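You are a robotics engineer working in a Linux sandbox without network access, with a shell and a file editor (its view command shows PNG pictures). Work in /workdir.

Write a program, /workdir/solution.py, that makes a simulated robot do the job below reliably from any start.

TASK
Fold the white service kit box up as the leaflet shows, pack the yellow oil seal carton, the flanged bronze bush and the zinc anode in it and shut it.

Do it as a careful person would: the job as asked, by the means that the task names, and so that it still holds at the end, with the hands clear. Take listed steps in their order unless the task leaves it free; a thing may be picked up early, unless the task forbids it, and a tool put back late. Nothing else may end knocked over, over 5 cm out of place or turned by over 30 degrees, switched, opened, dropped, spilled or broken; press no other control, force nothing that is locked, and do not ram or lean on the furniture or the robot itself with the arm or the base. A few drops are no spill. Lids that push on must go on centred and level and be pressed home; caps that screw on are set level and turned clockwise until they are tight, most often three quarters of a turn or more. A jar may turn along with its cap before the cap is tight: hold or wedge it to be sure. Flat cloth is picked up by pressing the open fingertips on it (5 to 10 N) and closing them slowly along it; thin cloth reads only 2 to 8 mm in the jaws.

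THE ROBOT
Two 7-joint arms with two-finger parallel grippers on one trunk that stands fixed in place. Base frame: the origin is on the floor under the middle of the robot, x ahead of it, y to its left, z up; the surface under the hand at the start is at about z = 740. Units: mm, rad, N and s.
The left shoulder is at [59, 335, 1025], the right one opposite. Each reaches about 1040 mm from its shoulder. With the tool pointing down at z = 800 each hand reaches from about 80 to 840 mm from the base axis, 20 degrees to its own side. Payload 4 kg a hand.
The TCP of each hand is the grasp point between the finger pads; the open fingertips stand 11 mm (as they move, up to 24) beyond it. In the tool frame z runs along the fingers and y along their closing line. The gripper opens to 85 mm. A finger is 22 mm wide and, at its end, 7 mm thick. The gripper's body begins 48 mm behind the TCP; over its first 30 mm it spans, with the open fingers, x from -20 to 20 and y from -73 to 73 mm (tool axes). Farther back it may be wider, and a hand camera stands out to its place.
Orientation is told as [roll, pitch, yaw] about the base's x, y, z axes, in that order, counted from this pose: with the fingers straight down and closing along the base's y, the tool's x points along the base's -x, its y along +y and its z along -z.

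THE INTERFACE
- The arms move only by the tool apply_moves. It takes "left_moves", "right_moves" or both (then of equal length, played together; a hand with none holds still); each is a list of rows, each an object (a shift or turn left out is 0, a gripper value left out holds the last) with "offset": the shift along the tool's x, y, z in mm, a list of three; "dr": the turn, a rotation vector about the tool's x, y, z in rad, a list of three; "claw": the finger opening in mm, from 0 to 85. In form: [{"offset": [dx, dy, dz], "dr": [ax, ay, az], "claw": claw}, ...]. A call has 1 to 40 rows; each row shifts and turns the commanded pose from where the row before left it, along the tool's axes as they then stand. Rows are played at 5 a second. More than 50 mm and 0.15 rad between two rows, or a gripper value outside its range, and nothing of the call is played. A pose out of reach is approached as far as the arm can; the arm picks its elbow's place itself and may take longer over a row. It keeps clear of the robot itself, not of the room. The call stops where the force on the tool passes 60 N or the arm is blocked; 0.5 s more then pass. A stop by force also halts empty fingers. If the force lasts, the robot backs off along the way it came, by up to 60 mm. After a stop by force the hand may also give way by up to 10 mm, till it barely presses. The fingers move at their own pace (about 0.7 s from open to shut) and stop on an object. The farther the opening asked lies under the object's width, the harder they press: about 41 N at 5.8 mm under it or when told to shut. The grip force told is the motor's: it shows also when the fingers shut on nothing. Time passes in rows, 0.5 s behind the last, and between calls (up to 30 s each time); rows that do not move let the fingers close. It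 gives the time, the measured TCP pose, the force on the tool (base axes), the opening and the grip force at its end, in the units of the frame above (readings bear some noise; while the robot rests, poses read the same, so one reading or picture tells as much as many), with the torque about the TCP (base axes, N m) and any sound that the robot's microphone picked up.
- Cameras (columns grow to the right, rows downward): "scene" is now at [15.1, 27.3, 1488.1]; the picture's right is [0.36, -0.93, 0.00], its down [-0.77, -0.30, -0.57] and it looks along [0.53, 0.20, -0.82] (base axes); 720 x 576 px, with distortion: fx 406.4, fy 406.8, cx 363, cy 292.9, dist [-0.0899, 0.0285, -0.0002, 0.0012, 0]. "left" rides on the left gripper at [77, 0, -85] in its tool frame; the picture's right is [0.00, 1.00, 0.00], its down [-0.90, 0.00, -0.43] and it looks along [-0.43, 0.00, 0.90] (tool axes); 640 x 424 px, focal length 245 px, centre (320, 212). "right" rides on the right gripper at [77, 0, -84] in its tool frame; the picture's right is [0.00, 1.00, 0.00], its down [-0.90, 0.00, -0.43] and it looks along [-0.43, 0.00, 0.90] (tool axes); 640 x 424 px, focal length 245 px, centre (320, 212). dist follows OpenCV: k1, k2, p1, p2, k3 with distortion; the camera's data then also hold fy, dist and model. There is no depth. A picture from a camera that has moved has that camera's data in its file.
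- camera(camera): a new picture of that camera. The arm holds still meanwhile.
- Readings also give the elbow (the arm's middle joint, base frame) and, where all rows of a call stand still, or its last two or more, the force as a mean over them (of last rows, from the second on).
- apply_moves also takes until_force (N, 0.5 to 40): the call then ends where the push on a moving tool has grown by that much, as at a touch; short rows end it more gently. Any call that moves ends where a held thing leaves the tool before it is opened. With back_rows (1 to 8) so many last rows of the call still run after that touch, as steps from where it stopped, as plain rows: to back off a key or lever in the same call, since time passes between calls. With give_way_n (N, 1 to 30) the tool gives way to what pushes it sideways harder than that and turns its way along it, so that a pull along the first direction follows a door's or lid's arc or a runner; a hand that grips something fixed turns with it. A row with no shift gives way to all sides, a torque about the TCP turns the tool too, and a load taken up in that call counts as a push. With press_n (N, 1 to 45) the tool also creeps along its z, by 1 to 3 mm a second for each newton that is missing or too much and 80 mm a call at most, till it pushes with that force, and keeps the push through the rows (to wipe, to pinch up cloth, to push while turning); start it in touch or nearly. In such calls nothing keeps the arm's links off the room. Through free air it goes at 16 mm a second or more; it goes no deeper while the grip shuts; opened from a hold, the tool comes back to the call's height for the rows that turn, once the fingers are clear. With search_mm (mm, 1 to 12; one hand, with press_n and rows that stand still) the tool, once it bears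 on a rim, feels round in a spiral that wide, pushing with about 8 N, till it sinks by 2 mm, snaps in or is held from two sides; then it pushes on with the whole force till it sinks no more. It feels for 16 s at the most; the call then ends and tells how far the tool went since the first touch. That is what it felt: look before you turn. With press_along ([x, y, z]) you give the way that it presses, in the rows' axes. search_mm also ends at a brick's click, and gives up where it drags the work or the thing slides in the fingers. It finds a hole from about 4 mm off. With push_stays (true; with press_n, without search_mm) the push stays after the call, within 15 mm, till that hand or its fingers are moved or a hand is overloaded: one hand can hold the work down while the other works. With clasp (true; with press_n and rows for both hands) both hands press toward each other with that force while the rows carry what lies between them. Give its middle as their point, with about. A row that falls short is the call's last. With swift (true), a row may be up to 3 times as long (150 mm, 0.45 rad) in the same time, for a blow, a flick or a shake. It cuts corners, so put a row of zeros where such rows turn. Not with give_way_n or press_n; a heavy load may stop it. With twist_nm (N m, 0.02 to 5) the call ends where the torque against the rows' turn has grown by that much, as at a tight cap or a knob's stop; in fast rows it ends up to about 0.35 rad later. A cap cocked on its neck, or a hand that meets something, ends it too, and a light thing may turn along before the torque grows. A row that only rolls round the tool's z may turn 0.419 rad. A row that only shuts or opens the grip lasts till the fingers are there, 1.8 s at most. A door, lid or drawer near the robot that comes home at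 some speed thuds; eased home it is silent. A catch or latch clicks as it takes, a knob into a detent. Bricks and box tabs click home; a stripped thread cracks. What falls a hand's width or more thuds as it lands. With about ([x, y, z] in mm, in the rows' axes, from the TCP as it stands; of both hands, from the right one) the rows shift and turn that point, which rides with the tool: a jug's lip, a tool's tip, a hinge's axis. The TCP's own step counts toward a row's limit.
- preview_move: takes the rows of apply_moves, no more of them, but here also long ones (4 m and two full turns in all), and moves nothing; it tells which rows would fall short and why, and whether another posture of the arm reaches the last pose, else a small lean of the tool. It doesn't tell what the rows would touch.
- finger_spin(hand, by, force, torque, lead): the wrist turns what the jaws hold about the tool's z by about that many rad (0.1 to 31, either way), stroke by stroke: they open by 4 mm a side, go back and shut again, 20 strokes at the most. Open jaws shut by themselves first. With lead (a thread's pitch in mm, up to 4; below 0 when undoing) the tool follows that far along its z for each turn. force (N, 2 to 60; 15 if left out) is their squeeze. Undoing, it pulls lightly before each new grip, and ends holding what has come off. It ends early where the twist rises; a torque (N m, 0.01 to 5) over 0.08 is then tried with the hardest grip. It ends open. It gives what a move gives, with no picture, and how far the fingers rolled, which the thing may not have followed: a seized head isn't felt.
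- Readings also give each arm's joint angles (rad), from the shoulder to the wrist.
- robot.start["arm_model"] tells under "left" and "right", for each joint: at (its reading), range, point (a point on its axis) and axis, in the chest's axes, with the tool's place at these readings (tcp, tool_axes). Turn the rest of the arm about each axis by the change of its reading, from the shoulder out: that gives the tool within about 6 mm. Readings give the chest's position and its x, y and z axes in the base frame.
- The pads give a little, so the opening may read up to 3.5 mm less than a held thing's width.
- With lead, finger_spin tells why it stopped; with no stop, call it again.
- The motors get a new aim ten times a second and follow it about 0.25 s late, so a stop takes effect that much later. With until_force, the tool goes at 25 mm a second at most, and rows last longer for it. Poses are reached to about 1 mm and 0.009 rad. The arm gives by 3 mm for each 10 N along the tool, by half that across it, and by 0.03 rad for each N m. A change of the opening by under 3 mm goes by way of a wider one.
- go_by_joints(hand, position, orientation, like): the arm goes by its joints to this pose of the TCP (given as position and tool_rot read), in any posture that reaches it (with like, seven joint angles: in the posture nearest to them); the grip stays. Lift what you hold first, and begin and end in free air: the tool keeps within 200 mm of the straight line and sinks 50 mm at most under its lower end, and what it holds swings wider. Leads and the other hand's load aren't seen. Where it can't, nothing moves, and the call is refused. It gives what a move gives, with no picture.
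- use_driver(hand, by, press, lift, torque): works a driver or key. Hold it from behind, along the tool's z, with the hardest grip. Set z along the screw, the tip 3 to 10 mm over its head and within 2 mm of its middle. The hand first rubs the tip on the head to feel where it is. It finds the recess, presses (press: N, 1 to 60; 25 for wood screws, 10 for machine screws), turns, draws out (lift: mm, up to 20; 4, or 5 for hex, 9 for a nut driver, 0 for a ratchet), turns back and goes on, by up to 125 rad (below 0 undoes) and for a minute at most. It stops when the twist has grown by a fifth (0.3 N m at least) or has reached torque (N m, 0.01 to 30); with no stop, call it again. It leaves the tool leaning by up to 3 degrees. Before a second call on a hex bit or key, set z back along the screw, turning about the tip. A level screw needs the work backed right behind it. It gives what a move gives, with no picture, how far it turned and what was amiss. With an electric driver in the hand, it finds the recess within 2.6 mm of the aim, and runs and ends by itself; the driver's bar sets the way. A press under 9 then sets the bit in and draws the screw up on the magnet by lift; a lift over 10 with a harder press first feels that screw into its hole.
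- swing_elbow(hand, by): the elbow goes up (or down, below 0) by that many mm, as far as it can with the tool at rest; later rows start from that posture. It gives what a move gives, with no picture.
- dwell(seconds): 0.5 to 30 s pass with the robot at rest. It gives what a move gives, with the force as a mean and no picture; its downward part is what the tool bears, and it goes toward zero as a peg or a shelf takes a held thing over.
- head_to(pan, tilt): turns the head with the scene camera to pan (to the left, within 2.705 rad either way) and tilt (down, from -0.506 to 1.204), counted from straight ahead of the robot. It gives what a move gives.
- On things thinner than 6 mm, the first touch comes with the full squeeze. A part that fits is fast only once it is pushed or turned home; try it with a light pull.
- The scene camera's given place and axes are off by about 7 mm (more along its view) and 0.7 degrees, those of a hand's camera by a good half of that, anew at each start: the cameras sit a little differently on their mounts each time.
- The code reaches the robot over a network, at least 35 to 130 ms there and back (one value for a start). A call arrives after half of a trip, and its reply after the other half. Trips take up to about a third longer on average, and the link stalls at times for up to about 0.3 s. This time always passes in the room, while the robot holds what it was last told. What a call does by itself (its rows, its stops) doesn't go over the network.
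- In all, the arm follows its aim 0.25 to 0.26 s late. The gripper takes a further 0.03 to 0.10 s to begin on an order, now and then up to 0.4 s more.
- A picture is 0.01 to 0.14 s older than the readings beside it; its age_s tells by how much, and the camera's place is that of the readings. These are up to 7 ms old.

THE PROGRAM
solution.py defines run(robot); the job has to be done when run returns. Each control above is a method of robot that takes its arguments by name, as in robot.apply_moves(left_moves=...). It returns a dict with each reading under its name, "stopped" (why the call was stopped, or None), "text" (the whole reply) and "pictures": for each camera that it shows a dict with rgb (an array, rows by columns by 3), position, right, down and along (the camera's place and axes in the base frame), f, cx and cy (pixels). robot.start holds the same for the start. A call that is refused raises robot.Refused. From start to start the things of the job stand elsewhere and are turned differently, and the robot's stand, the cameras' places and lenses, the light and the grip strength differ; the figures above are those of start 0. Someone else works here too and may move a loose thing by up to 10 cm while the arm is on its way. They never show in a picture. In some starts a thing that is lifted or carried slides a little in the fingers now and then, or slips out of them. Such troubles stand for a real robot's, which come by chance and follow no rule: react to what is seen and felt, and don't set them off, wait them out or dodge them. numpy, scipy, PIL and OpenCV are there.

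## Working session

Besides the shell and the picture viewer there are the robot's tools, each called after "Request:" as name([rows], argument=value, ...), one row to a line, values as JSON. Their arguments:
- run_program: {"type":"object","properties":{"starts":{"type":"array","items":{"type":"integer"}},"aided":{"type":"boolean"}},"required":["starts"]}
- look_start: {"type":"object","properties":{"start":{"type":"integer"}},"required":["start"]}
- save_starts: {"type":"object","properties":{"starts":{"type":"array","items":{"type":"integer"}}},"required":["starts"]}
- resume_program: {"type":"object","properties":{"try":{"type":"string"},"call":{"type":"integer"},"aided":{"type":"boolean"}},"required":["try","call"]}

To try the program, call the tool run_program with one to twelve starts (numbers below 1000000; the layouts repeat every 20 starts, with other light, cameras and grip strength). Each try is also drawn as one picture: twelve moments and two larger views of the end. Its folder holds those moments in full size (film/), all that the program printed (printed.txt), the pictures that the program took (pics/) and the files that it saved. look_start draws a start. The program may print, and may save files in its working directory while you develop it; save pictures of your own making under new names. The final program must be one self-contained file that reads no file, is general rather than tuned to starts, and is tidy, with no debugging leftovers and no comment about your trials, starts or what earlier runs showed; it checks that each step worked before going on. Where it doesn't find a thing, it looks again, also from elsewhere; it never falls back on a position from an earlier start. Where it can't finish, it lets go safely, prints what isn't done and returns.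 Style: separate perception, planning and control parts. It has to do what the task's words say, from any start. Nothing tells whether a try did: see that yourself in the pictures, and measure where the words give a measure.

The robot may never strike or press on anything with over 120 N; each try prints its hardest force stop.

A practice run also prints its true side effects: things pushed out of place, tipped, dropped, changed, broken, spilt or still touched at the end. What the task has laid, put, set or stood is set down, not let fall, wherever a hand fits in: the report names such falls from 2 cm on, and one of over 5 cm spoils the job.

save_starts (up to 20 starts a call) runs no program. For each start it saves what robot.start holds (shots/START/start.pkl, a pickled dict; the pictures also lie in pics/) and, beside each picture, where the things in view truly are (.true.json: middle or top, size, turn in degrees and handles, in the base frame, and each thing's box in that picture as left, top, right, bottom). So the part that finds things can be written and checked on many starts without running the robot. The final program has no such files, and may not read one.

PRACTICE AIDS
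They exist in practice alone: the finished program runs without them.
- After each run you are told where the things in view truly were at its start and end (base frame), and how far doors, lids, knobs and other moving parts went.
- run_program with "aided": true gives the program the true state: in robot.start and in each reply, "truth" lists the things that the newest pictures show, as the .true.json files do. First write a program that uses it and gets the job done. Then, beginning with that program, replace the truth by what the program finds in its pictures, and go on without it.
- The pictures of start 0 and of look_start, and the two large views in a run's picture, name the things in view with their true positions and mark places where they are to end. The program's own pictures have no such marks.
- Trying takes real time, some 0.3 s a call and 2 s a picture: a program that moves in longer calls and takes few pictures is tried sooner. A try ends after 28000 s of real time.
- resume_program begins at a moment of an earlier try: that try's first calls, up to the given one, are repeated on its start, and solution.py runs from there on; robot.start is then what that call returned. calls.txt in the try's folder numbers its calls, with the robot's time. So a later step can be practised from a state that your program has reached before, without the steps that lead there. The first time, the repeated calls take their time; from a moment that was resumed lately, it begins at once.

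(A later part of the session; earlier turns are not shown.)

```bash
cd /workdir; cat src/e_job.py
```

```text
# ======================================================================================
# The job
# ======================================================================================

TRIES = 4
HEAD_POSES = ((0.2, 1.0), (0.45, 0.95), (-0.1, 0.95))
CREASE_SECONDS = 6.0
EMPTY_GRIP = 8.0
FRONT = ("front wall", "wall top", "inner wall")
TOP = ("back wall", "lid", "flap")


@dataclass(frozen=True)
class Step:
    """A piece of the job, the place that it needs and the creases to measure before another try."""
    name: str
    stage: Stage
    creases: tuple
    action: Callable


class Job:
    def __init__(self, robot):
        self.arms = Arms(robot)
        self.mounts = {camera: np.zeros(6) for camera in MOUNT_DOUBT}
        self.box = Box(BENCH_MIDDLE, FLAT)
        self.bench = self.holding = None
        self.carrying = False
        self.best_places, self.parts = {}, {}

    # ---- Looking ----

    def view(self, camera):
        return View(camera, self.arms.picture(camera), self.mounts[camera], self.arms.limbs(but=camera))

    def adopt(self, box):
        self.box, self.arms.place = box, box.place

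    def angle(self, crease):
        return self.box.shape[crease]

    def in_box_frame(self, pose):
        return pose.moved(BASE, self.arms.place)

    def overview(self, head_pose):
        self.step_aside()
        self.arms.turn_head(*head_pose)
        return self.view("scene")

    def search_bench(self):
        """Looks for the box all over the bench, with the head turned another way if it has to."""
        for head_pose in HEAD_POSES:
            view = self.overview(head_pose)
            score, place = search_box(view, replace(self.box, place=BENCH_MIDDLE), 350, np.arange(-180, 180, 4))
            if score > 0.15:
                self.adopt(fit_box([view], replace(self.box, place=place), {})[0])
                return view
        raise Setback("the box is not to be seen")

    def find(self, *creases):
        """Finds the box again and measures these creases; returns whether it is seen well."""
        box, agreeing = locate([self.view(camera) for camera in self.mounts], self.box, creases)
        if agreeing > 40:
            self.adopt(box)
        return agreeing > 40

    def look(self, expected=None):
        """Makes sure that the box is still in its place, and measures the creases that are `expected`."""
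        place = self.box.place
        self.box = self.box.folded(expected or {})
        if not self.find(*(expected or ())) or not self.box.place.near(place, 20, 10):
            raise Setback("the box is no longer where it was")

    def require(self, crease, least):
        if self.angle(crease) < least:
            raise Setback(f"the {crease} stands at only {self.angle(crease):.0f} degrees")

    def find_part(self, part):
        """Looks for a part on the bench, the tray and the box: with the head, then with the hand."""
        def seen_in(view, least, around, reach):
            score, place = max(search_part(view, part, around, reach), search_part(view, part, self.box.place, 100, on_card=True),
                               key=lambda found: found[0])
            if score > least:
                self.parts[part.name] = place
            return score > least

        if seen_in(self.overview(HEAD_POSES[0]), 0.15, BENCH_MIDDLE, 450):
            return
        for x, y in ((350, -250), (600, -250), (600, 0), (350, 0), (350, 250), (520, 250)):
            self.arms.move(right=self.in_box_frame(PACKER.at((x, y, 220), 85)))
            if seen_in(self.view("right"), 0.35, Place(x, y + 60), 200):
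                return
        raise Setback(f"the {part.name} is not to be seen")

    # ---- Moving about and holding the box ----

    def lift_hands(self, z=CLEAR_Z):
        self.let_go()
        poses = {hand: self.arms.pose(hand) for hand in HANDS}
        low = {hand: pose.raised_to(z) for hand, pose in poses.items() if pose.tip[2] < z - 5}
        if low:
            self.arms.move(**low)

    def step_aside(self):
        """Takes both arms out of the scene camera's view, into a posture that leaves the wrists room to turn."""
        self.lift_hands(220)
        for hand in HANDS:
            self.arms.swing(hand, self.in_box_frame(aside(hand)), ASIDE_JOINTS[hand])

    def travel(self, **poses):
        """Over the box's walls to these poses; a hand that has far to spin does so beside the box."""
        self.lift_hands()
        spins = {hand: lean_and_spin(hand, pose.axes @ DOWN)[2] for hand, pose in poses.items()}
        now = {hand: lean_and_spin(hand, self.arms.pose(hand).axes @ DOWN)[2] for hand in poses}
        if any(abs(spins[hand] - now[hand]) > 110 for hand in poses):
            self.arms.move(**{hand: [parked(hand, now[hand]), parked(hand, spins[hand])] for hand in poses})
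        self.arms.move(**poses)

    def pin(self, hold, worker):
        """Pins the box with one hand and brings the other above its work."""
        if self.holding and (self.holding.hand, self.holding.spot) == (hold.hand, hold.spot):
            self.arms.move(**{OTHER[hold.hand]: worker})
            return
        self.travel(**{hold.hand: hold.pose.raised_to(CLEAR_Z), OTHER[hold.hand]: worker})
        self.look()
        self.bear_down(hold)

    def bear_down(self, hold):
        self.arms.move(**{hold.hand: hold.pose.shifted(8 * Z)})
        self.holding = hold
        self.arms.press(hold.hand, hold.pose, hold.push)
        if self.arms.pose(hold.hand).tip[2] > hold.pose.tip[2] + 8:
            raise Setback("something is under the hand that holds the box")
        self.look()

    def let_go(self, z=CLEAR_Z):
        if self.holding:
            hand, self.holding = self.holding.hand, None
            self.arms.move(**{hand: self.arms.ease_off(hand, z)})

    def set_down(self):
        """Lowers what the right hand carries until it touches, and opens the fingers."""
        arms = self.arms
        pose = arms.pose("right")
        arms.move(4, until_force=4, right=pose.shifted((3 - pose.tip[2]) * Z))
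        pose = arms.pose("right")
        pose = pose.opened(pose.opening + 10)
        self.carrying = False
        arms.move(right=[pose] * 3 + [pose.raised_to(HOVER_Z)])

    def withdraw(self):
        """Lets go of everything and takes both hands up and away from the box."""
        arms = self.arms
        if self.carrying and arms.opening("right") > EMPTY_GRIP:
            self.set_down()
        poses = {hand: arms.pose(hand) for hand in HANDS}
        poses = {hand: pose.opened(pose.opening + 16) if pose.opening > 1.5 else pose for hand, pose in poses.items()}
        self.holding, self.carrying = None, False
        with suppress(Setback):
            arms.move(20, **{hand: [pose] * 3 + [pose.raised_to(220)] for hand, pose in poses.items()})
        for hand in HANDS:
            arms.swing(hand, self.in_box_frame(aside(hand)), ASIDE_JOINTS[hand])
        arms.move(**{hand: self.in_box_frame(overlooking(hand)) for hand in HANDS})

    # ---- Getting the box to a good place ----

    def survey(self):
        """Measures the blank's place, how each camera sits on its mount, the room and the parts."""
        views = [self.search_bench()]
        for poses, hands in zip(survey_poses(self.box.place), (HANDS, ["left"], ["right"])):
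            self.arms.move(**{hand: self.in_box_frame(pose) for hand, pose in poses.items()})
            views += [self.view(hand) for hand in hands]
        box, agreeing = fit_box(views, self.box, {}, tuple(self.mounts), (20, 12, 6, 4, 3, 3))
        if agreeing < 450:
            for mount in self.mounts.values():
                mount[:] = 0
            raise Setback("the pictures of the blank do not agree")
        self.adopt(box)
        self.bench = Bench(views[0], box.place)
        self.parts = {part.name: search_part(views[0], part, BENCH_MIDDLE, 450)[1] for part in PARTS}

    def slide(self, clasp, places):
        """Clasps the box between both closed hands and takes it through these places."""
        def move(step, *stages):
            arms.move(step, **{hand: [clasp.pose(hand, *grip).moved(place, arms.place) for place, *grip in stages] for hand in HANDS})

        arms, clear = self.arms, 200 if self.angle("back wall") > 10 else CLEAR_Z
        self.lift_hands(clear)
        move(40, (places[0], 7, 0, clear))
        self.look()
        here = self.box.place
        move(40, (here, 7, 0, clasp.middle[2] + 16))
        move(5, (here, 7), (here, 7))
        for hand in HANDS:
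            if (tip := arms.pose(hand).tip)[2] > clasp.middle[2] + 2.2:
                self.bench.mark(here.world(tip))
                raise Setback("a hand has come down on something beside the box")
        move(4, (here, -2), (here, 0, 7), (here, 0, 7))
        move(20, *((place, 0, 7) for place in places[1:]))
        move(8, (places[-1], 4))
        move(40, (places[-1], 4, 0, clear))
        self.adopt(replace(self.box, place=places[-1]))
        self.look()

    def seat(self, stage):
        """Slides the box to where there is room for the next steps and both arms reach it."""
        if stage not in self.best_places:
            self.best_places[stage] = stage.best_place(self.bench)
        best = self.best_places[stage]
        for stroke in range(TRIES):
            if stage.loss(self.bench, self.box.place, best) < 18 or self.box.place.near(best, 5, 2):
                return
            self.slide(*next_stroke(self.bench, self.box, best))
        raise Setback("the box does not come to a place with room")

    # ---- Folding ----

    def wedge(self, hand, pose, direction):
        """Slides the fingertips along the bench up to an edge of the card, and then presses on it."""
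        beside, touching = (pose.shifted(gap * direction).pushing(-BENCH_PUSH * Z) for gap in (-7, 2))
        self.arms.move(5, **{hand: [beside, beside, touching, touching, pose]})

    def lift_edge(self, fold):
        """Wedges the fingertips against the flat panel's edge and carries it up by friction."""
        arms, hand = self.arms, fold.hand
        arms.move(**{hand: [fold.outside(10, CLEAR_Z), fold.outside(9, 12)]})
        self.wedge(hand, fold.on_edge(0), -fold.out)
        missing = fold.edge_push + arms.push(hand) @ fold.out
        path, away = fold.lift(np.clip(missing / arms.stiffness(hand, fold.out), -3, 4))
        arms.move(6, **{hand: path})
        arms.move(20, **{hand: away})
        self.look({fold.panel: 38})

    def fold(self, fold):
        arms, hand = self.arms, fold.hand
        if self.angle(fold.panel) >= fold.rest[0]:
            return
        self.pin(fold.hold, fold.outside(10, CLEAR_Z))
        for _ in range(TRIES):
            if self.angle(fold.panel) < 24:
                self.lift_edge(fold)
        self.require(fold.panel, 24)
        top = fold.overbend + (3 if self.angle(fold.panel) > 0.85 * fold.rest[1] else 0)
        bend = fold.bend(self.angle(fold.panel), top)
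        arms.move(25, **{hand: [bend[0].raised_to(CLEAR_Z), bend[0]]})
        arms.move(10, **{hand: bend})
        arms.wait(CREASE_SECONDS)
        arms.move(20, **{hand: fold.let_go(top)})
        self.look({**dict.fromkeys(carried_by(fold.panel), -16), fold.panel: fold.rest[1]})
        self.require(fold.panel, fold.rest[0])

    def fold_ears(self, hand):
        arms, side = self.arms, f"{hand} side"
        ears = {end: f"{hand} {end} ear" for end in ("back", "front")}
        for end, ear in ears.items():
            if self.angle(ear) < 78:
                down, bend, back = ear_paths(hand, end, min(0, self.angle(ear)))
                self.pin(side_fold(hand).hold, down[0])
                arms.move(30, **{hand: down})
                arms.move(12, **{hand: bend})
                self.box = self.box.folded({ear: 89})
                arms.move(30, **{hand: back})
        down, nudge, back = side_nudge(hand)
        self.pin(side_fold(hand).hold, down[0])
        arms.move(**{hand: down})
        arms.move(8, **{hand: nudge})
        arms.move(**{hand: back})
        self.look({side: 88, **dict.fromkeys(ears.values(), 89)})
        for crease in (side, *ears.values()):
            self.require(crease, 74 if crease == side else 78)

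    def lift_front(self):
        """Lifts the front's strip by its edge, so that it rests high enough to get under its end."""
        arms = self.arms
        beside = front_edge(0).shifted(-8 * V)
        self.pin(FRONT_LIFT_HOLD, beside.raised_to(CLEAR_Z))
        arms.move(right=beside.raised_to(10))
        self.wedge("right", front_edge(0), V)
        missing = 13 - arms.push("right") @ V
        extra = np.clip(missing / arms.stiffness("right", V), -3, 4)
        arms.move(7, right=[front_edge(angle, extra) for angle in np.arange(0, 46, 5)])
        clear = front_edge(45).shifted(-14 * V)
        arms.move(25, right=[clear, clear.raised_to(CLEAR_Z)])
        self.let_go(25)
        arms.move(left=FRONT_ROLL_HOLD.pose.raised_to(25))
        self.look({"front wall": 15})
        self.require("front wall", 9)
        self.bear_down(FRONT_ROLL_HOLD)

    def curl_front(self):
        """Stands the strip up between the fingers and creases the top of the front wall with them."""
        arms = self.arms
        entry, scoop = front_scoop(*map(self.angle, FRONT))
        bend, release = front_curl()
        self.pin(FRONT_ROLL_HOLD, entry.raised_to(100))
        arms.move(20, right=entry)
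        arms.move(9, right=scoop + bend)
        arms.wait(4)
        arms.move(15, right=release)
        self.box = self.box.folded({"inner wall": 4})
        self.look({"front wall": 32, "wall top": 44})
        self.require("wall top", 52 - self.angle("front wall"))

    def roll_front(self):
        """Rolls the strip over the ears and down into the box."""
        arms = self.arms
        rise, swing = front_roll_in()
        arms.move(right=[rise[0].raised_to(100), rise[0]])
        arms.move(7, right=rise)
        if arms.push("right")[2] < -20:
            raise Setback("the inner wall sticks on the ears")
        arms.move(7, right=swing)

    def squeeze_front(self):
        """Works the inner wall's tabs across the floor to their slots."""
        arms = self.arms
        for _ in range(TRIES):
            arms.move(7, right=front_squeeze())
            if arms.opening("right") < 12.5:
                break
        else:
            raise Setback("the inner wall does not swing home")
        arms.move(4, right=[FRONT_PINCH.pushing(-25 * Z)] * 3)
        opened = ROLLER.at(FRONT_PINCH.tip, 30)
        arms.move(8, right=[FRONT_PINCH] + [opened] * 4)
        arms.move(right=[opened.raised_to(CLEAR_Z), FRONT_LOOKOUT])
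        self.box = self.box.folded({name: 89 for name in FLAT if "side" in name or "ear" in name})
        self.look(dict.fromkeys(FRONT, 90))
        if not is_rolled(self.box):
            raise Setback("the inner wall has sprung out again")

    def press_tabs_home(self):
        """Presses on the wall's top until both tabs have clicked or it has sunk to the rim."""
        arms = self.arms
        for v in (-20, -55, 15):
            ridge = on_ridge(ROLLER, v)
            self.pin(FRONT_ROLL_HOLD, ridge.raised_to(CLEAR_Z))
            arms.press("right", ridge, -32 * Z)
            sunk = arms.pose("right").tip[2] < RIM_Z
            arms.move(right=arms.ease_off("right", CLEAR_Z))
            if arms.clicks >= 2 or sunk:
                return
        raise Setback("the tabs do not go into their slots")

    def lock_front(self):
        arms = self.arms
        if is_rolled(self.box):
            self.pin(FRONT_ROLL_HOLD, front_squeeze()[0].raised_to(CLEAR_Z))
        else:
            arms.clicks = 0
            if sum(map(self.angle, FRONT)) < 9:
                self.lift_front()
            self.curl_front()
            self.roll_front()
        self.squeeze_front()
        self.press_tabs_home()
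        arms.move(right=FRONT_LOOKOUT)
        self.look(dict.fromkeys(FRONT, 90))
        if not is_rolled(self.box):
            raise Setback("the front wall is not locked")
        self.box = self.box.folded(dict.fromkeys(FRONT, 90))

    def raise_lid(self):
        """Takes the standing flap between the fingers and creases the back wall with it."""
        arms, start = self.arms, self.angle("back wall")
        if start + self.angle("lid") > 28:
            return
        self.pin(LID_RAISE_HOLD, flap_grip(start, 45, 7, 60))
        arms.move(25, left=[flap_grip(start, 45, 7), flap_grip(start, 30, 3), flap_grip(start, 15)] + [flap_grip(start)] * 4)
        arms.move(18, left=[flap_grip(wall, pull=2) for wall in np.linspace(start, 80, 13)[1:]])
        arms.wait(4)
        arms.move(18, left=[flap_grip(wall) for wall in np.linspace(80, 45, 5)[1:]])
        arms.move(25, left=[flap_grip(45, 45)] * 4 + [flap_grip(45, 45, back_off=50)])
        self.let_go()
        arms.move(**LID_LOOKOUTS)
        self.look({"back wall": 36, "lid": 2, "flap": self.angle("flap")})
        self.require("back wall", 25)

    # ---- Packing ----

    def hover_over(self, part):
        """Brings the open right hand over a part until the part is seen to lie under it."""
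        others = [self.parts[other.name].world(solid) for other in PARTS if other is not part for solid in other.solids]
        obstacles = np.vstack([Rim.placed(self.box, RIM.points, RIM.owners), *others])

        def grasp():
            return self.in_box_frame(grasp_pose(part, self.parts[part.name], obstacles))

        for _ in range(TRIES):
            known = self.parts[part.name]
            hover = grasp().opened(part.grip + 20).raised_to(HOVER_Z)
            self.arms.move(left=LID_LOOKOUTS["left"])
            self.arms.move(right=[hover.raised_to(min(180, self.arms.pose("right").tip[2])), hover])
            score, place = search_part(self.view("right"), part, known, 130, on_card=lies_inside(known, self.box))
            if score < 0.3:
                self.find_part(part)
                continue
            self.parts[part.name] = place
            if place.distance(known) < 15:
                return grasp()
        raise Setback(f"the {part.name} does not stay in one place")

    def check_grip(self, part):
        if not EMPTY_GRIP < self.arms.opening("right") < part.grip + 12:
            raise Setback(f"the {part.name} is not between the fingers")

    def pack(self, part):
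        arms = self.arms
        if is_stowed(part, self.parts[part.name], self.box):
            return
        grasp = self.hover_over(part)
        arms.move(right=[grasp.opened(part.grip + 20).raised_to(z) for z in (HOVER_Z, 34)])
        if arms.move(5, until_force=5, right=grasp.opened(part.grip + 20)) and arms.pose("right").tip[2] > GRASP_Z + 9:
            raise Setback(f"a finger met something beside the {part.name}")
        arms.move(right=grasp)
        self.check_grip(part)
        self.carrying = True
        arms.move(right=carry_path(part, grasp))
        self.find()
        self.check_grip(part)
        arms.move(right=[PACKER.at((*part.spot, z), part.grip, claw=0) for z in (CLEAR_Z, 34)])
        self.check_grip(part)
        self.set_down()
        self.look_inside(part)
        if not is_stowed(part, self.parts[part.name], self.box):
            raise Setback(f"the {part.name} is not in its place in the box")

    def look_inside(self, *parts):
        """Looks for these parts in the box, and elsewhere for those that are not there."""
        self.arms.move(left=LID_LOOKOUTS["left"], right=OVER_THE_BOX)
        view = self.view("right")
        for part in parts:
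            score, self.parts[part.name] = search_part(view, part, self.box.place, 100, on_card=True)
            if score < 0.25:
                self.find_part(part)

    def check_contents(self):
        self.look_inside(*PARTS)
        for part in PARTS:
            self.pack(part)

    # ---- Shutting ----

    def bring_lid_over(self):
        """The left hand swings the lid over the box; the right one holds the box until the lid has passed upright."""
        arms, angles = self.arms, (self.angle("back wall"), self.angle("lid"))
        first = lid_swing(angles, angles)[0]
        behind = first.shifted(-18 * on_lid(*angles, 0)[1])
        arms.move(left=behind.raised_to(215))
        if sum(angles) < 115:
            ridge = on_ridge(RIDGE_STANCE, -70)
            arms.move(right=ridge.raised_to(CLEAR_Z))
            arms.move(left=behind, right=ridge.shifted(8 * Z))
            arms.press("right", ridge, -18 * Z)
            arms.move(15, left=lid_swing(angles, (90, angles[1])) + lid_swing((90, angles[1]), (90, 35)))
            arms.move(right=[arms.ease_off("right", CLEAR_Z)] + ROUND_THE_BOX)
            angles = (90, 35)
        else:
            arms.move(left=behind, right=ROUND_THE_BOX[-1])
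        arms.move(15, left=lid_swing(angles, (90, 65)))
        self.box = self.box.folded({"back wall": 90, "lid": 65})
        self.look()

    def tuck_flap(self):
        """The right hand backs the box while the left one draws the flap in and lowers the lid."""
        arms, block = self.arms, back_block()
        arms.move(right=[block.shifted(22 * U).raised_to(CLEAR_Z), block.shifted(17 * U)])
        arms.move(8, right=block)
        arms.move(left=[lid_push(90, 65, 15, 46)] * 3)
        left, right = lid_tuck()
        arms.move(8, left=left, right=right)
        arms.move(2.5, until_force=10, left=lid_home())
        if arms.pose("left").tip[2] > RIM_Z + 3:
            raise Setback("the lid does not go down")
        arms.wait(CREASE_SECONDS)
        arms.move(15, left=arms.pose("left").opened(46).raised_to(85), right=block.shifted(25 * U))
        arms.move(right=block.shifted(30 * U).raised_to(100))

    def shut(self):
        arms = self.arms
        arms.move(**LID_LOOKOUTS)
        self.look({name: self.angle(name) for name in TOP})
        self.bring_lid_over()
        self.tuck_flap()
        arms.move(**LID_LOOKOUTS)
        arms.wait(5)
        self.box = self.box.folded({"flap": 88})
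        self.look({"back wall": 88, "lid": 92})
        self.require("lid", 174 - self.angle("back wall"))

    # ---- The whole ----

    def steps(self):
        def folding(name, stage, fold):
            return Step(name, stage, (fold.panel,), partial(self.fold, fold))

        return [Step("find the blank", None, (), self.survey),
                *(folding(f"fold up the {hand} side", WALL_STAGE, side_fold(hand)) for hand in ("right", "left")),
                *(Step(f"fold in the {hand} ears", WALL_STAGE, (f"{hand} side", f"{hand} back ear", f"{hand} front ear"),
                       partial(self.fold_ears, hand)) for hand in HANDS),
                Step("roll the front wall over and lock it", WALL_STAGE, FRONT, self.lock_front),
                *(folding(f"fold in the {hand} wing", LID_STAGE, wing_fold(hand)) for hand in ("right", "left")),
                folding("fold in the flap", LID_STAGE, FLAP_FOLD),
                Step("raise the lid", LID_STAGE, TOP, self.raise_lid),
                *(Step(f"pack the {part.name}", PACK_STAGE, (), partial(self.pack, part)) for part in PARTS),
                Step("check the contents", PACK_STAGE, (), self.check_contents),
                Step("shut the box", PACK_STAGE, TOP, self.shut)]

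    def attempt(self, step):
        """Does a step; after a setback it lets go, takes a fresh look and goes on from what it sees."""
        for attempt in range(1, TRIES + 1):
            try:
                if attempt > 1:
                    self.withdraw()
                    if step.stage and not self.find(*step.creases):
                        self.search_bench()
                        self.find(*step.creases)
                if step.stage:
                    self.seat(step.stage)
                step.action()
                return True
            except (Setback, self.arms.robot.Refused) as trouble:
                print(f"Try {attempt} to {step.name}: {trouble}.")
        return False

    def run(self):
        steps = self.steps()
        while steps and self.attempt(steps[0]):
            steps.pop(0)
        if steps:
            with suppress(Setback, self.arms.robot.Refused):
                self.withdraw()
            print("Not done: " + "; ".join(step.name for step in steps) + ".")
        else:
            print("The box is folded, packed and shut.")


def run(robot):
    Job(robot).run()
```

```bash
cd /workdir; cat src/b_see.py
```

```text
# ======================================================================================
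# Perception
# ======================================================================================

MOUNT_DOUBT = {"scene": [8.0] * 3 + [0.8] * 3, "left": [4.0] * 3 + [0.5] * 3, "right": [4.0] * 3 + [0.5] * 3}


def sample(image, pixels):
    """Values of an image between its pixels; zero outside."""
    return map_coordinates(image, [pixels[..., 1], pixels[..., 0]], order=1, mode="constant")


def ramp(values, low, high):
    return np.clip((values - low) / (high - low), 0, 1).astype(np.float32)


def disc(radius):
    return cv2.getStructuringElement(cv2.MORPH_ELLIPSE, (2 * radius + 1, 2 * radius + 1))


class View:
    """One picture, its camera and what each pixel's colour says.

    `mount` is the camera's shift and turn from its stated pose, in its own axes; `limbs` are
    spheres (x, y, z, radius) round the parts of the robot that may hide the bench.
    """

    def __init__(self, camera, picture, mount, limbs):
        self.camera, self.mount = camera, mount
        self.position = np.array(picture["position"], float)
        self.axes = np.array([picture[key] for key in ("right", "down", "along")], float)
        self.focal = vec(picture["f"], picture.get("fy", picture["f"]))
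        self.centre = vec(picture["cx"], picture["cy"])
        self.lens = np.array(picture.get("dist", np.zeros(5)), float)
        self.rgb = np.asarray(picture["rgb"], np.float32)
        self.size = self.rgb.shape[:2]
        self._classify(limbs)

    def _classify(self, limbs):
        smooth = cv2.GaussianBlur(self.rgb, (0, 0), 0.8)
        red, green, blue = cv2.split(smooth)
        self.light = smooth.mean(axis=2)
        self.slopes = np.gradient(np.log(smooth + 15), axis=(1, 0))
        self.tint = green - 0.65 * red - 0.35 * blue
        greenness = self.tint / (self.light + 8)
        saturation = 1 - smooth.min(axis=2) / (smooth.max(axis=2) + 1)
        bench = ramp(greenness, 0.06, 0.12) * ramp(saturation, 0.6, 0.45)
        bench_colour = np.median(smooth[bench > 0.9], axis=0) if (bench > 0.9).any() else vec(90, 115, 95)
        self.bench_light = float(bench_colour.mean())
        self.hsv = cv2.split(cv2.cvtColor((smooth * BENCH_COLOUR / bench_colour).astype(np.float32), cv2.COLOR_RGB2HSV))
        self.open = 1 - self._robot((self.light < 0.42 * self.bench_light) & (bench < 0.5), limbs)
        self.bench = bench
        self.card = (1 - bench) * ramp(saturation, 0.6, 0.45) * ramp(self.light / self.bench_light, 0.3, 0.5) * self.open

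    def _robot(self, dark, limbs):
        """The pixels that the limbs may hide, and the dark ones that hang on them or on the picture's rim."""
        hidden = np.zeros(self.size, np.uint8)
        for centre, radius in zip(limbs[:, :3], limbs[:, 3]):
            depth = self.depth(centre)
            if depth > radius:
                x, y = np.clip(self.project(centre), -4000, 4000).astype(int).tolist()
                cv2.circle(hidden, (x, y), int(self.focal[0] * radius / depth), 1, -1)
        dark = cv2.morphologyEx((dark & (self.hsv[1] < 0.55)).astype(np.uint8), cv2.MORPH_OPEN, disc(3))
        dark = cv2.dilate(dark, disc(2 if self.camera == "scene" else 7))
        labels = cv2.connectedComponents(dark)[1]
        attached = np.isin(labels, np.union1d(labels[hidden > 0], labels[-1]))
        return np.maximum(hidden, dark * attached).astype(np.float32)

    def showing(self, colour):
        """How well each pixel lies within these ranges of hue, saturation and brightness."""
        fits = self.open
        for value, (low, high), blur in zip(self.hsv, colour, (3, 0.012, 0.1)):
            fits = fits * ramp(value, low - blur, low + blur) * ramp(value, high + blur, high - blur)
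        return fits

    def contrast(self, pixels, directions):
        """How fast the colour changes along `directions` at these pixels."""
        along_x, along_y = (cv2.remap(slope, pixels[None].astype(np.float32), None, cv2.INTER_LINEAR)[0] for slope in self.slopes)
        return np.linalg.norm(along_x * directions[:, :1] + along_y * directions[:, 1:], axis=1)

    def silhouette(self, box):
        covered = np.zeros(self.size, np.uint8)
        for solid in box.solids:
            corners = np.clip(self.project(box.place.world(solid)), -4000, 4000)
            cv2.fillConvexPoly(covered, cv2.convexHull(np.round(16 * corners).astype(np.int32)), 1, shift=4)
        return covered

    def depth(self, points):
        return (points - self.position) @ self.axes[2]

    @property
    def eye(self):
        return self.position + self.mount[:3] @ self.axes

    def project(self, points, mount=None):
        mount = self.mount if mount is None else mount
        seen = ((points - self.position) @ self.axes.T - mount[:3]) @ turn(mount[3:])
        flat = seen[..., :2] / np.maximum(seen[..., 2:], 15.0)
        k1, k2, p1, p2, k3 = self.lens
        x, y = flat[..., 0], flat[..., 1]
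        r2 = np.minimum(x * x + y * y, 2.0)
        scale = 1 + r2 * (k1 + r2 * (k2 + r2 * k3))
        bent = np.stack([x * scale + 2 * p1 * x * y + p2 * (r2 + 2 * x * x),
                         y * scale + 2 * p2 * x * y + p1 * (r2 + 2 * y * y)], axis=-1)
        return bent * self.focal + self.centre


class Chart:
    """A square grid on a level plane, onto which pictures are mapped."""

    def __init__(self, x, y, reach, cell, z=BENCH_Z):
        self.cell, self.z = cell, z
        self.count = 2 * int(reach / cell) + 1
        self.corner = vec(x, y) - (self.count // 2) * cell
        steps = np.arange(self.count) * cell
        xs, ys = np.meshgrid(steps + self.corner[0], steps + self.corner[1])
        self.points = np.stack([xs, ys, np.full_like(xs, z)], axis=-1)

    def map(self, view, *images):
        pixels = view.project(self.points).astype(np.float32)
        return [cv2.remap(image, pixels, None, cv2.INTER_LINEAR) for image in images]

    def cells(self, points):
        return (points[..., :2] - self.corner) / self.cell


class Rim:
    """Points along the edges of all panels."""

    def __init__(self, spacing=5.0):
        points, tangents, owners, on_crease = [], [], [], []
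        for index, panel in enumerate(PANELS.values()):
            for start, end in zip(panel.outline, np.roll(panel.outline, -1, axis=0)):
                length = np.linalg.norm(end - start)
                count = int(length / spacing)
                for share in (np.arange(count) + 0.5) / max(count, 1):
                    points.append(start + share * (end - start))
                    tangents.append((end - start) / length)
                    owners.append(index)
                    on_crease.append((end == panel.outline[0]).all())
        self.points, self.tangents, self.owners, self.on_crease = map(np.array, (points, tangents, owners, on_crease))

    @staticmethod
    def placed(box, points, owners, moves=None):
        moves = list((moves or fold_up(box.shape)).values())
        rotations = np.array([rotation for rotation, _ in moves])[owners]
        shifts = np.array([shift for _, shift in moves])[owners]
        return box.place.world(np.einsum("nij,nj->ni", rotations, points) + shifts)

    def outline(self, view, box):
        """The points on the box's silhouette: flat point, panel, pixel and outward normal."""
        moves = fold_up(box.shape)
        covered = view.silhouette(box)
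        top, bottom, ahead = (view.project(self.placed(box, self.points + offset, self.owners, moves))
                              for offset in (HALF * Z, -HALF * Z, HALF * Z + self.tangents))
        across = (ahead - top) @ np.array([[0, 1.0], [-1, 0]])
        across /= np.linalg.norm(across, axis=1, keepdims=True) + 1e-9
        found = []
        for normals in (across, -across):
            upper = (((top - bottom) * normals).sum(axis=1) > 0)[:, None]
            pixels = np.where(upper, top, bottom)
            keep = (pixels > 4).all(axis=1) & (pixels < np.array(view.size[::-1]) - 5).all(axis=1)
            for gap in (1.7, 4.0):
                keep &= sample(covered, np.round(pixels + gap * normals)) == 0
            points = self.points + np.where(upper, HALF, -HALF) * Z
            found.append((points[keep], self.owners[keep], pixels[keep], normals[keep]))
        return [np.concatenate(column) for column in zip(*found)]


RIM = Rim()


def edge_offsets(view, pixels, normals, reach):
    """How far along each normal the card gives way to the bench; NaN where it does not."""
    steps = np.arange(-reach - 2.5, reach + 2.51, 0.5)
    tangents = normals[:, ::-1] * (1, -1)
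    lines = pixels[:, None] + steps[:, None] * normals[:, None]
    tint = np.mean([sample(view.tint, lines + side * tangents[:, None]) for side in (-1.5, 0, 1.5)], axis=0)
    rise = (tint[:, 4:] - tint[:, :-4])[:, 2:-2]
    fits = (sample(view.card, lines[:, :-10]) > 0.5) & (sample(view.bench * view.open, lines[:, 10:]) > 0.5)
    before, here, after = rise[:, :-2], rise[:, 1:-1], rise[:, 2:]
    peaks = fits & (here >= before) & (here > after) & (here > 0.035 * view.bench_light)
    best = np.argmax(np.where(peaks, here, -1), axis=1)
    pick = np.arange(len(pixels)), best
    bend = np.minimum(before[pick] - 2 * here[pick] + after[pick], -1e-6)
    offsets = steps[5:-5][best] + 0.25 * (before[pick] - after[pick]) / bend
    return np.where(peaks[pick], offsets, np.nan)


def fit_box(views, box, doubts, cameras=(), reaches=(12, 7, 4, 3)):
    """Moves the box until its silhouette lies on the card's edges in all views.

    `doubts` says how far each crease may differ from `box`; the mounts of `cameras` are fitted
    too, and updated. Returns the box and the number of edge points that agree with it.
    """
    creases = list(doubts)
    mounts = {view.camera: view.mount for view in views if view.camera in cameras}
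    values = np.concatenate([[box.place.x, box.place.y, box.place.yaw],
                             [box.shape[name] for name in creases], *mounts.values()])
    prior = np.concatenate([values[:3 + len(creases)], np.zeros(6 * len(mounts))])
    spread = np.concatenate([[30, 30, 10], list(doubts.values()), *(MOUNT_DOUBT[name] for name in mounts)])

    def unpack(numbers):
        shaped = Box(Place(*numbers[:3]), {**box.shape, **dict(zip(creases, numbers[3:]))})
        return shaped, dict(zip(mounts, numbers[3 + len(creases):].reshape(-1, 6)))

    def misses(numbers, matches):
        shaped, shifted = unpack(numbers)
        moves = fold_up(shaped.shape)
        return np.concatenate([
            ((view.project(Rim.placed(shaped, points, owners, moves), shifted.get(view.camera)) - targets) * normals).sum(axis=1)
            for view, points, owners, targets, normals in matches])

    for reach in reaches:
        matches = []
        for view in views:
            points, owners, pixels, normals = RIM.outline(view, unpack(values)[0])
            scale = view.focal[0] / np.linalg.norm(view.position - box.place.world(np.zeros(3)))
            offsets = edge_offsets(view, pixels, normals, np.ceil(reach * min(scale, 1.5)))
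            good = ~np.isnan(offsets)
            targets = pixels[good] + offsets[good, None] * normals[good]
            matches.append((view, points[good], owners[good], targets, normals[good]))
        errors = misses(values, matches)
        slopes = np.array([misses(values + 0.05 * step, matches) - errors for step in np.eye(len(values))]).T / 0.05
        change = np.zeros(len(values))
        for width in np.geomspace(reach, 0.8, 8):
            weights = 1 / (1 + ((errors + slopes @ change) / width) ** 2) ** 2
            normal = (slopes.T * weights) @ slopes + np.diag(spread ** -2.0)
            change = -np.linalg.solve(normal, slopes.T @ (weights * errors) + (values - prior) / spread ** 2)
        values = values + change
        for name, mount in unpack(values)[1].items():
            mounts[name][:] = mount
    return unpack(values)[0], int((np.abs(errors + slopes @ change) < 1.2).sum())


def unhidden(eye, points, moves):
    """Whether the line of sight to each point is free of card; all in the box's frame."""
    free = np.ones(len(points), bool)
    for name, (rotation, shift) in moves.items():
        start, ends = (eye - shift) @ rotation, (points - shift) @ rotation
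        crosses = (start[2] - HALF) * (ends[:, 2] - HALF) < 0
        ends = ends[crosses]
        hits = start[:2] + (ends[:, :2] - start[:2]) * (start[2] - HALF) / (start[2] - ends[:, 2:])
        corners = PANELS[name].outline[:, :2]
        sides, spokes = np.roll(corners, -1, axis=0) - corners, hits[:, None] - corners
        turns = sides[:, 0] * spokes[..., 1] - sides[:, 1] * spokes[..., 0]
        free[crosses] &= ~((turns > 0).all(axis=1) | (turns < 0).all(axis=1))
    return free


def edge_support(views, box, names):
    """How much of these panels' edges the pictures show where the model has them, less what they do not."""
    moves = fold_up(box.shape)
    chosen = np.isin(RIM.owners, [list(PANELS).index(name) for name in names]) & ~RIM.on_crease
    flat = np.vstack([RIM.points[chosen] + side * Z for side in (HALF, -HALF)])
    owners, tangents = np.tile(RIM.owners[chosen], 2), np.tile(RIM.tangents[chosen], (2, 1))
    points, ahead = (Rim.placed(box, flat + offset, owners, moves) for offset in (0, tangents))
    total = 0.0
    for view in views:
        pixels = view.project(points)
        along = view.project(ahead) - pixels
        length = np.linalg.norm(along, axis=1)
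        along /= length[:, None] + 1e-9
        across = along[:, ::-1] * (1, -1)
        strength = np.max([view.contrast(pixels + shift * across, across) - 0.5 * view.contrast(pixels + shift * across, along)
                           for shift in (-1, 0, 1)], axis=0)
        weight = (sample(view.open, pixels) > 0.9) * unhidden(box.place.local(view.eye), box.place.local(points), moves)
        total += (weight * np.minimum(length, 1) * (ramp(strength, 0.02, 0.14) - 0.35)).sum()
        total += 0.02 * (view.silhouette(box) * (0.3 * view.card - view.bench * view.open)).sum()
    return total


def carried_by(name):
    """This panel and all that hang on it."""
    return [name] + [child for other, panel in PANELS.items() if panel.parent == name for child in carried_by(other)]


def scan_crease(views, box, name):
    """The box with this crease at the angle that best matches the pictures."""
    def support(angle):
        return edge_support(views, box.folded({name: angle}), carried_by(name))

    best = max(np.arange(-48.0 if "ear" in name else 0.0, 125, 4), key=support)
    return box.folded({name: float(max(best + np.arange(-2, 3, 2), key=support))})


def scan_creases(views, box, names):
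    """Scans creases one after the other; those that hang on one another also from a slacker shape."""
    chained = any(PANELS[name].parent in names for name in names)
    results = []
    for share in (1.0, 0.6) if chained else (1.0,):
        shaped = box.folded({name: share * box.shape[name] for name in names})
        for name in names:
            shaped = scan_crease(views, shaped, name)
        results.append(shaped)
    panels = {panel for name in names for panel in carried_by(name)}
    return max(results, key=lambda shaped: edge_support(views, shaped, panels))


def search(view, solids, own, ground, around, reach, cell, yaws):
    """The place within `reach` of `around` where the silhouette of these convex solids has most of
    the thing's `own` pixels just inside it and of the `ground` round it, and its score up to 1."""
    margin = 1.3 * max(np.linalg.norm(solid, axis=1).max() for solid in solids) + 5 * cell
    chart = Chart(around.x, around.y, reach + margin, cell)
    stamp = Chart(around.x, around.y, margin, cell)
    own, ground = chart.map(view, own, ground)
    best = (-np.inf, around)
    for yaw in yaws:
        inside = np.zeros((stamp.count, stamp.count), np.uint8)
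        for solid in solids:
            rays = replace(around, yaw=yaw).world(solid) - view.eye
            shadow = view.eye + rays * (BENCH_Z - view.eye[2]) / np.minimum(rays[:, 2:], -20)
            cv2.fillConvexPoly(inside, cv2.convexHull(np.round(stamp.cells(shadow)).astype(np.int32)), 1)
        border = inside - cv2.erode(inside, disc(4))
        ring = cv2.dilate(inside, disc(5)) - inside
        border, ring = ((mask / max(1, mask.sum())).astype(np.float32) for mask in (border, ring))
        score = cv2.matchTemplate(own, border, cv2.TM_CCORR) * cv2.matchTemplate(ground, ring, cv2.TM_CCORR) ** 3
        _, top, _, cell_of_top = cv2.minMaxLoc(score)
        x, y = chart.corner + (np.array(cell_of_top) + stamp.count // 2) * cell
        best = max(best, (top, Place(x, y, wrapped(yaw))), key=lambda entry: entry[0])
    return best


def search_box(view, box, reach, turns):
    return search(view, box.solids, view.card, view.bench * view.open, box.place, reach, 4.0, box.place.yaw + turns)


def search_part(view, part, around, reach, on_card=False):
    """Where a part lies on the bench or the tray, or else on card, and its score."""
    own = view.showing(part.colour) * (1 - view.bench)
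    ground = view.card * (1 - own) if on_card else np.maximum(view.bench * view.open, view.showing(TRAY_COLOUR))
    yaws = np.arange(0, part.symmetry, 15)
    for cell, step in ((3.0, 5), (2.0, 2), (1.5, 1)):
        score, around = search(view, part.solids, own, ground, around, reach, cell, yaws)
        reach, yaws = 6 * cell, around.yaw + step * np.arange(-2, 3)
    return score, around


class Bench:
    """The bench's near edge and the free room on it, from a picture with the flat blank in it."""

    def __init__(self, view, place):
        self.chart = Chart(550, 100, 620, 4.0)
        bench, visible = self.chart.map(view, view.bench, view.open)
        free = cv2.morphologyEx((bench > 0.5).astype(np.uint8), cv2.MORPH_OPEN, disc(1))
        xs, ys = self.chart.points[..., 0], self.chart.points[..., 1]
        rows = (np.abs(ys[:, 0] - 100) < 400) & (free.sum(axis=1) > 20)
        self.edge = float(np.percentile(xs[0][np.argmax(free[rows], axis=1)], 30))
        blank = np.zeros_like(free)
        for panel in PANELS.values():
            cv2.fillConvexPoly(blank, np.round(self.chart.cells(place.world(panel.outline))).astype(np.int32), 1)
        taken = (free == 0) & (cv2.dilate(blank, disc(3)) == 0) & (xs > self.edge + 16)
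        taken = cv2.morphologyEx(taken.astype(np.uint8), cv2.MORPH_OPEN, disc(1))
        self.room = cv2.distanceTransform(1 - taken, cv2.DIST_L2, 5) * self.chart.cell

    def clearance(self, points):
        """Distance from each point to the nearest thing on the bench."""
        return sample(self.room, self.chart.cells(points))

    def mark(self, point):
        """Notes a thing that was felt at this point."""
        self.room = np.minimum(self.room, np.linalg.norm((self.chart.points - point)[..., :2], axis=-1))


def locate(views, box, creases):
    """The box as the pictures show it, with these creases measured afresh; the scene's view comes first."""
    def fitted(start, doubt):
        doubts = {name: doubt if name in creases else 2.0 for name, angle in start.shape.items() if angle > 5 or name in creases}
        shaped, agreeing = fit_box(views, start, doubts)
        return Box(shaped.place, {**start.shape, **{name: shaped.shape[name] for name in creases}}), agreeing

    found, agreeing = fitted(box, 10)
    _, elsewhere = search_box(views[0], box, 130, np.arange(-48, 49, 6))
    if not elsewhere.near(found.place, 10, 6):
        other, more = fitted(replace(box, place=elsewhere), 10)
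        if more > 1.2 * agreeing:
            found, agreeing = other, more
    if creases:
        found, agreeing = fitted(scan_creases(views, found, creases), 2)
    return found, agreeing
```

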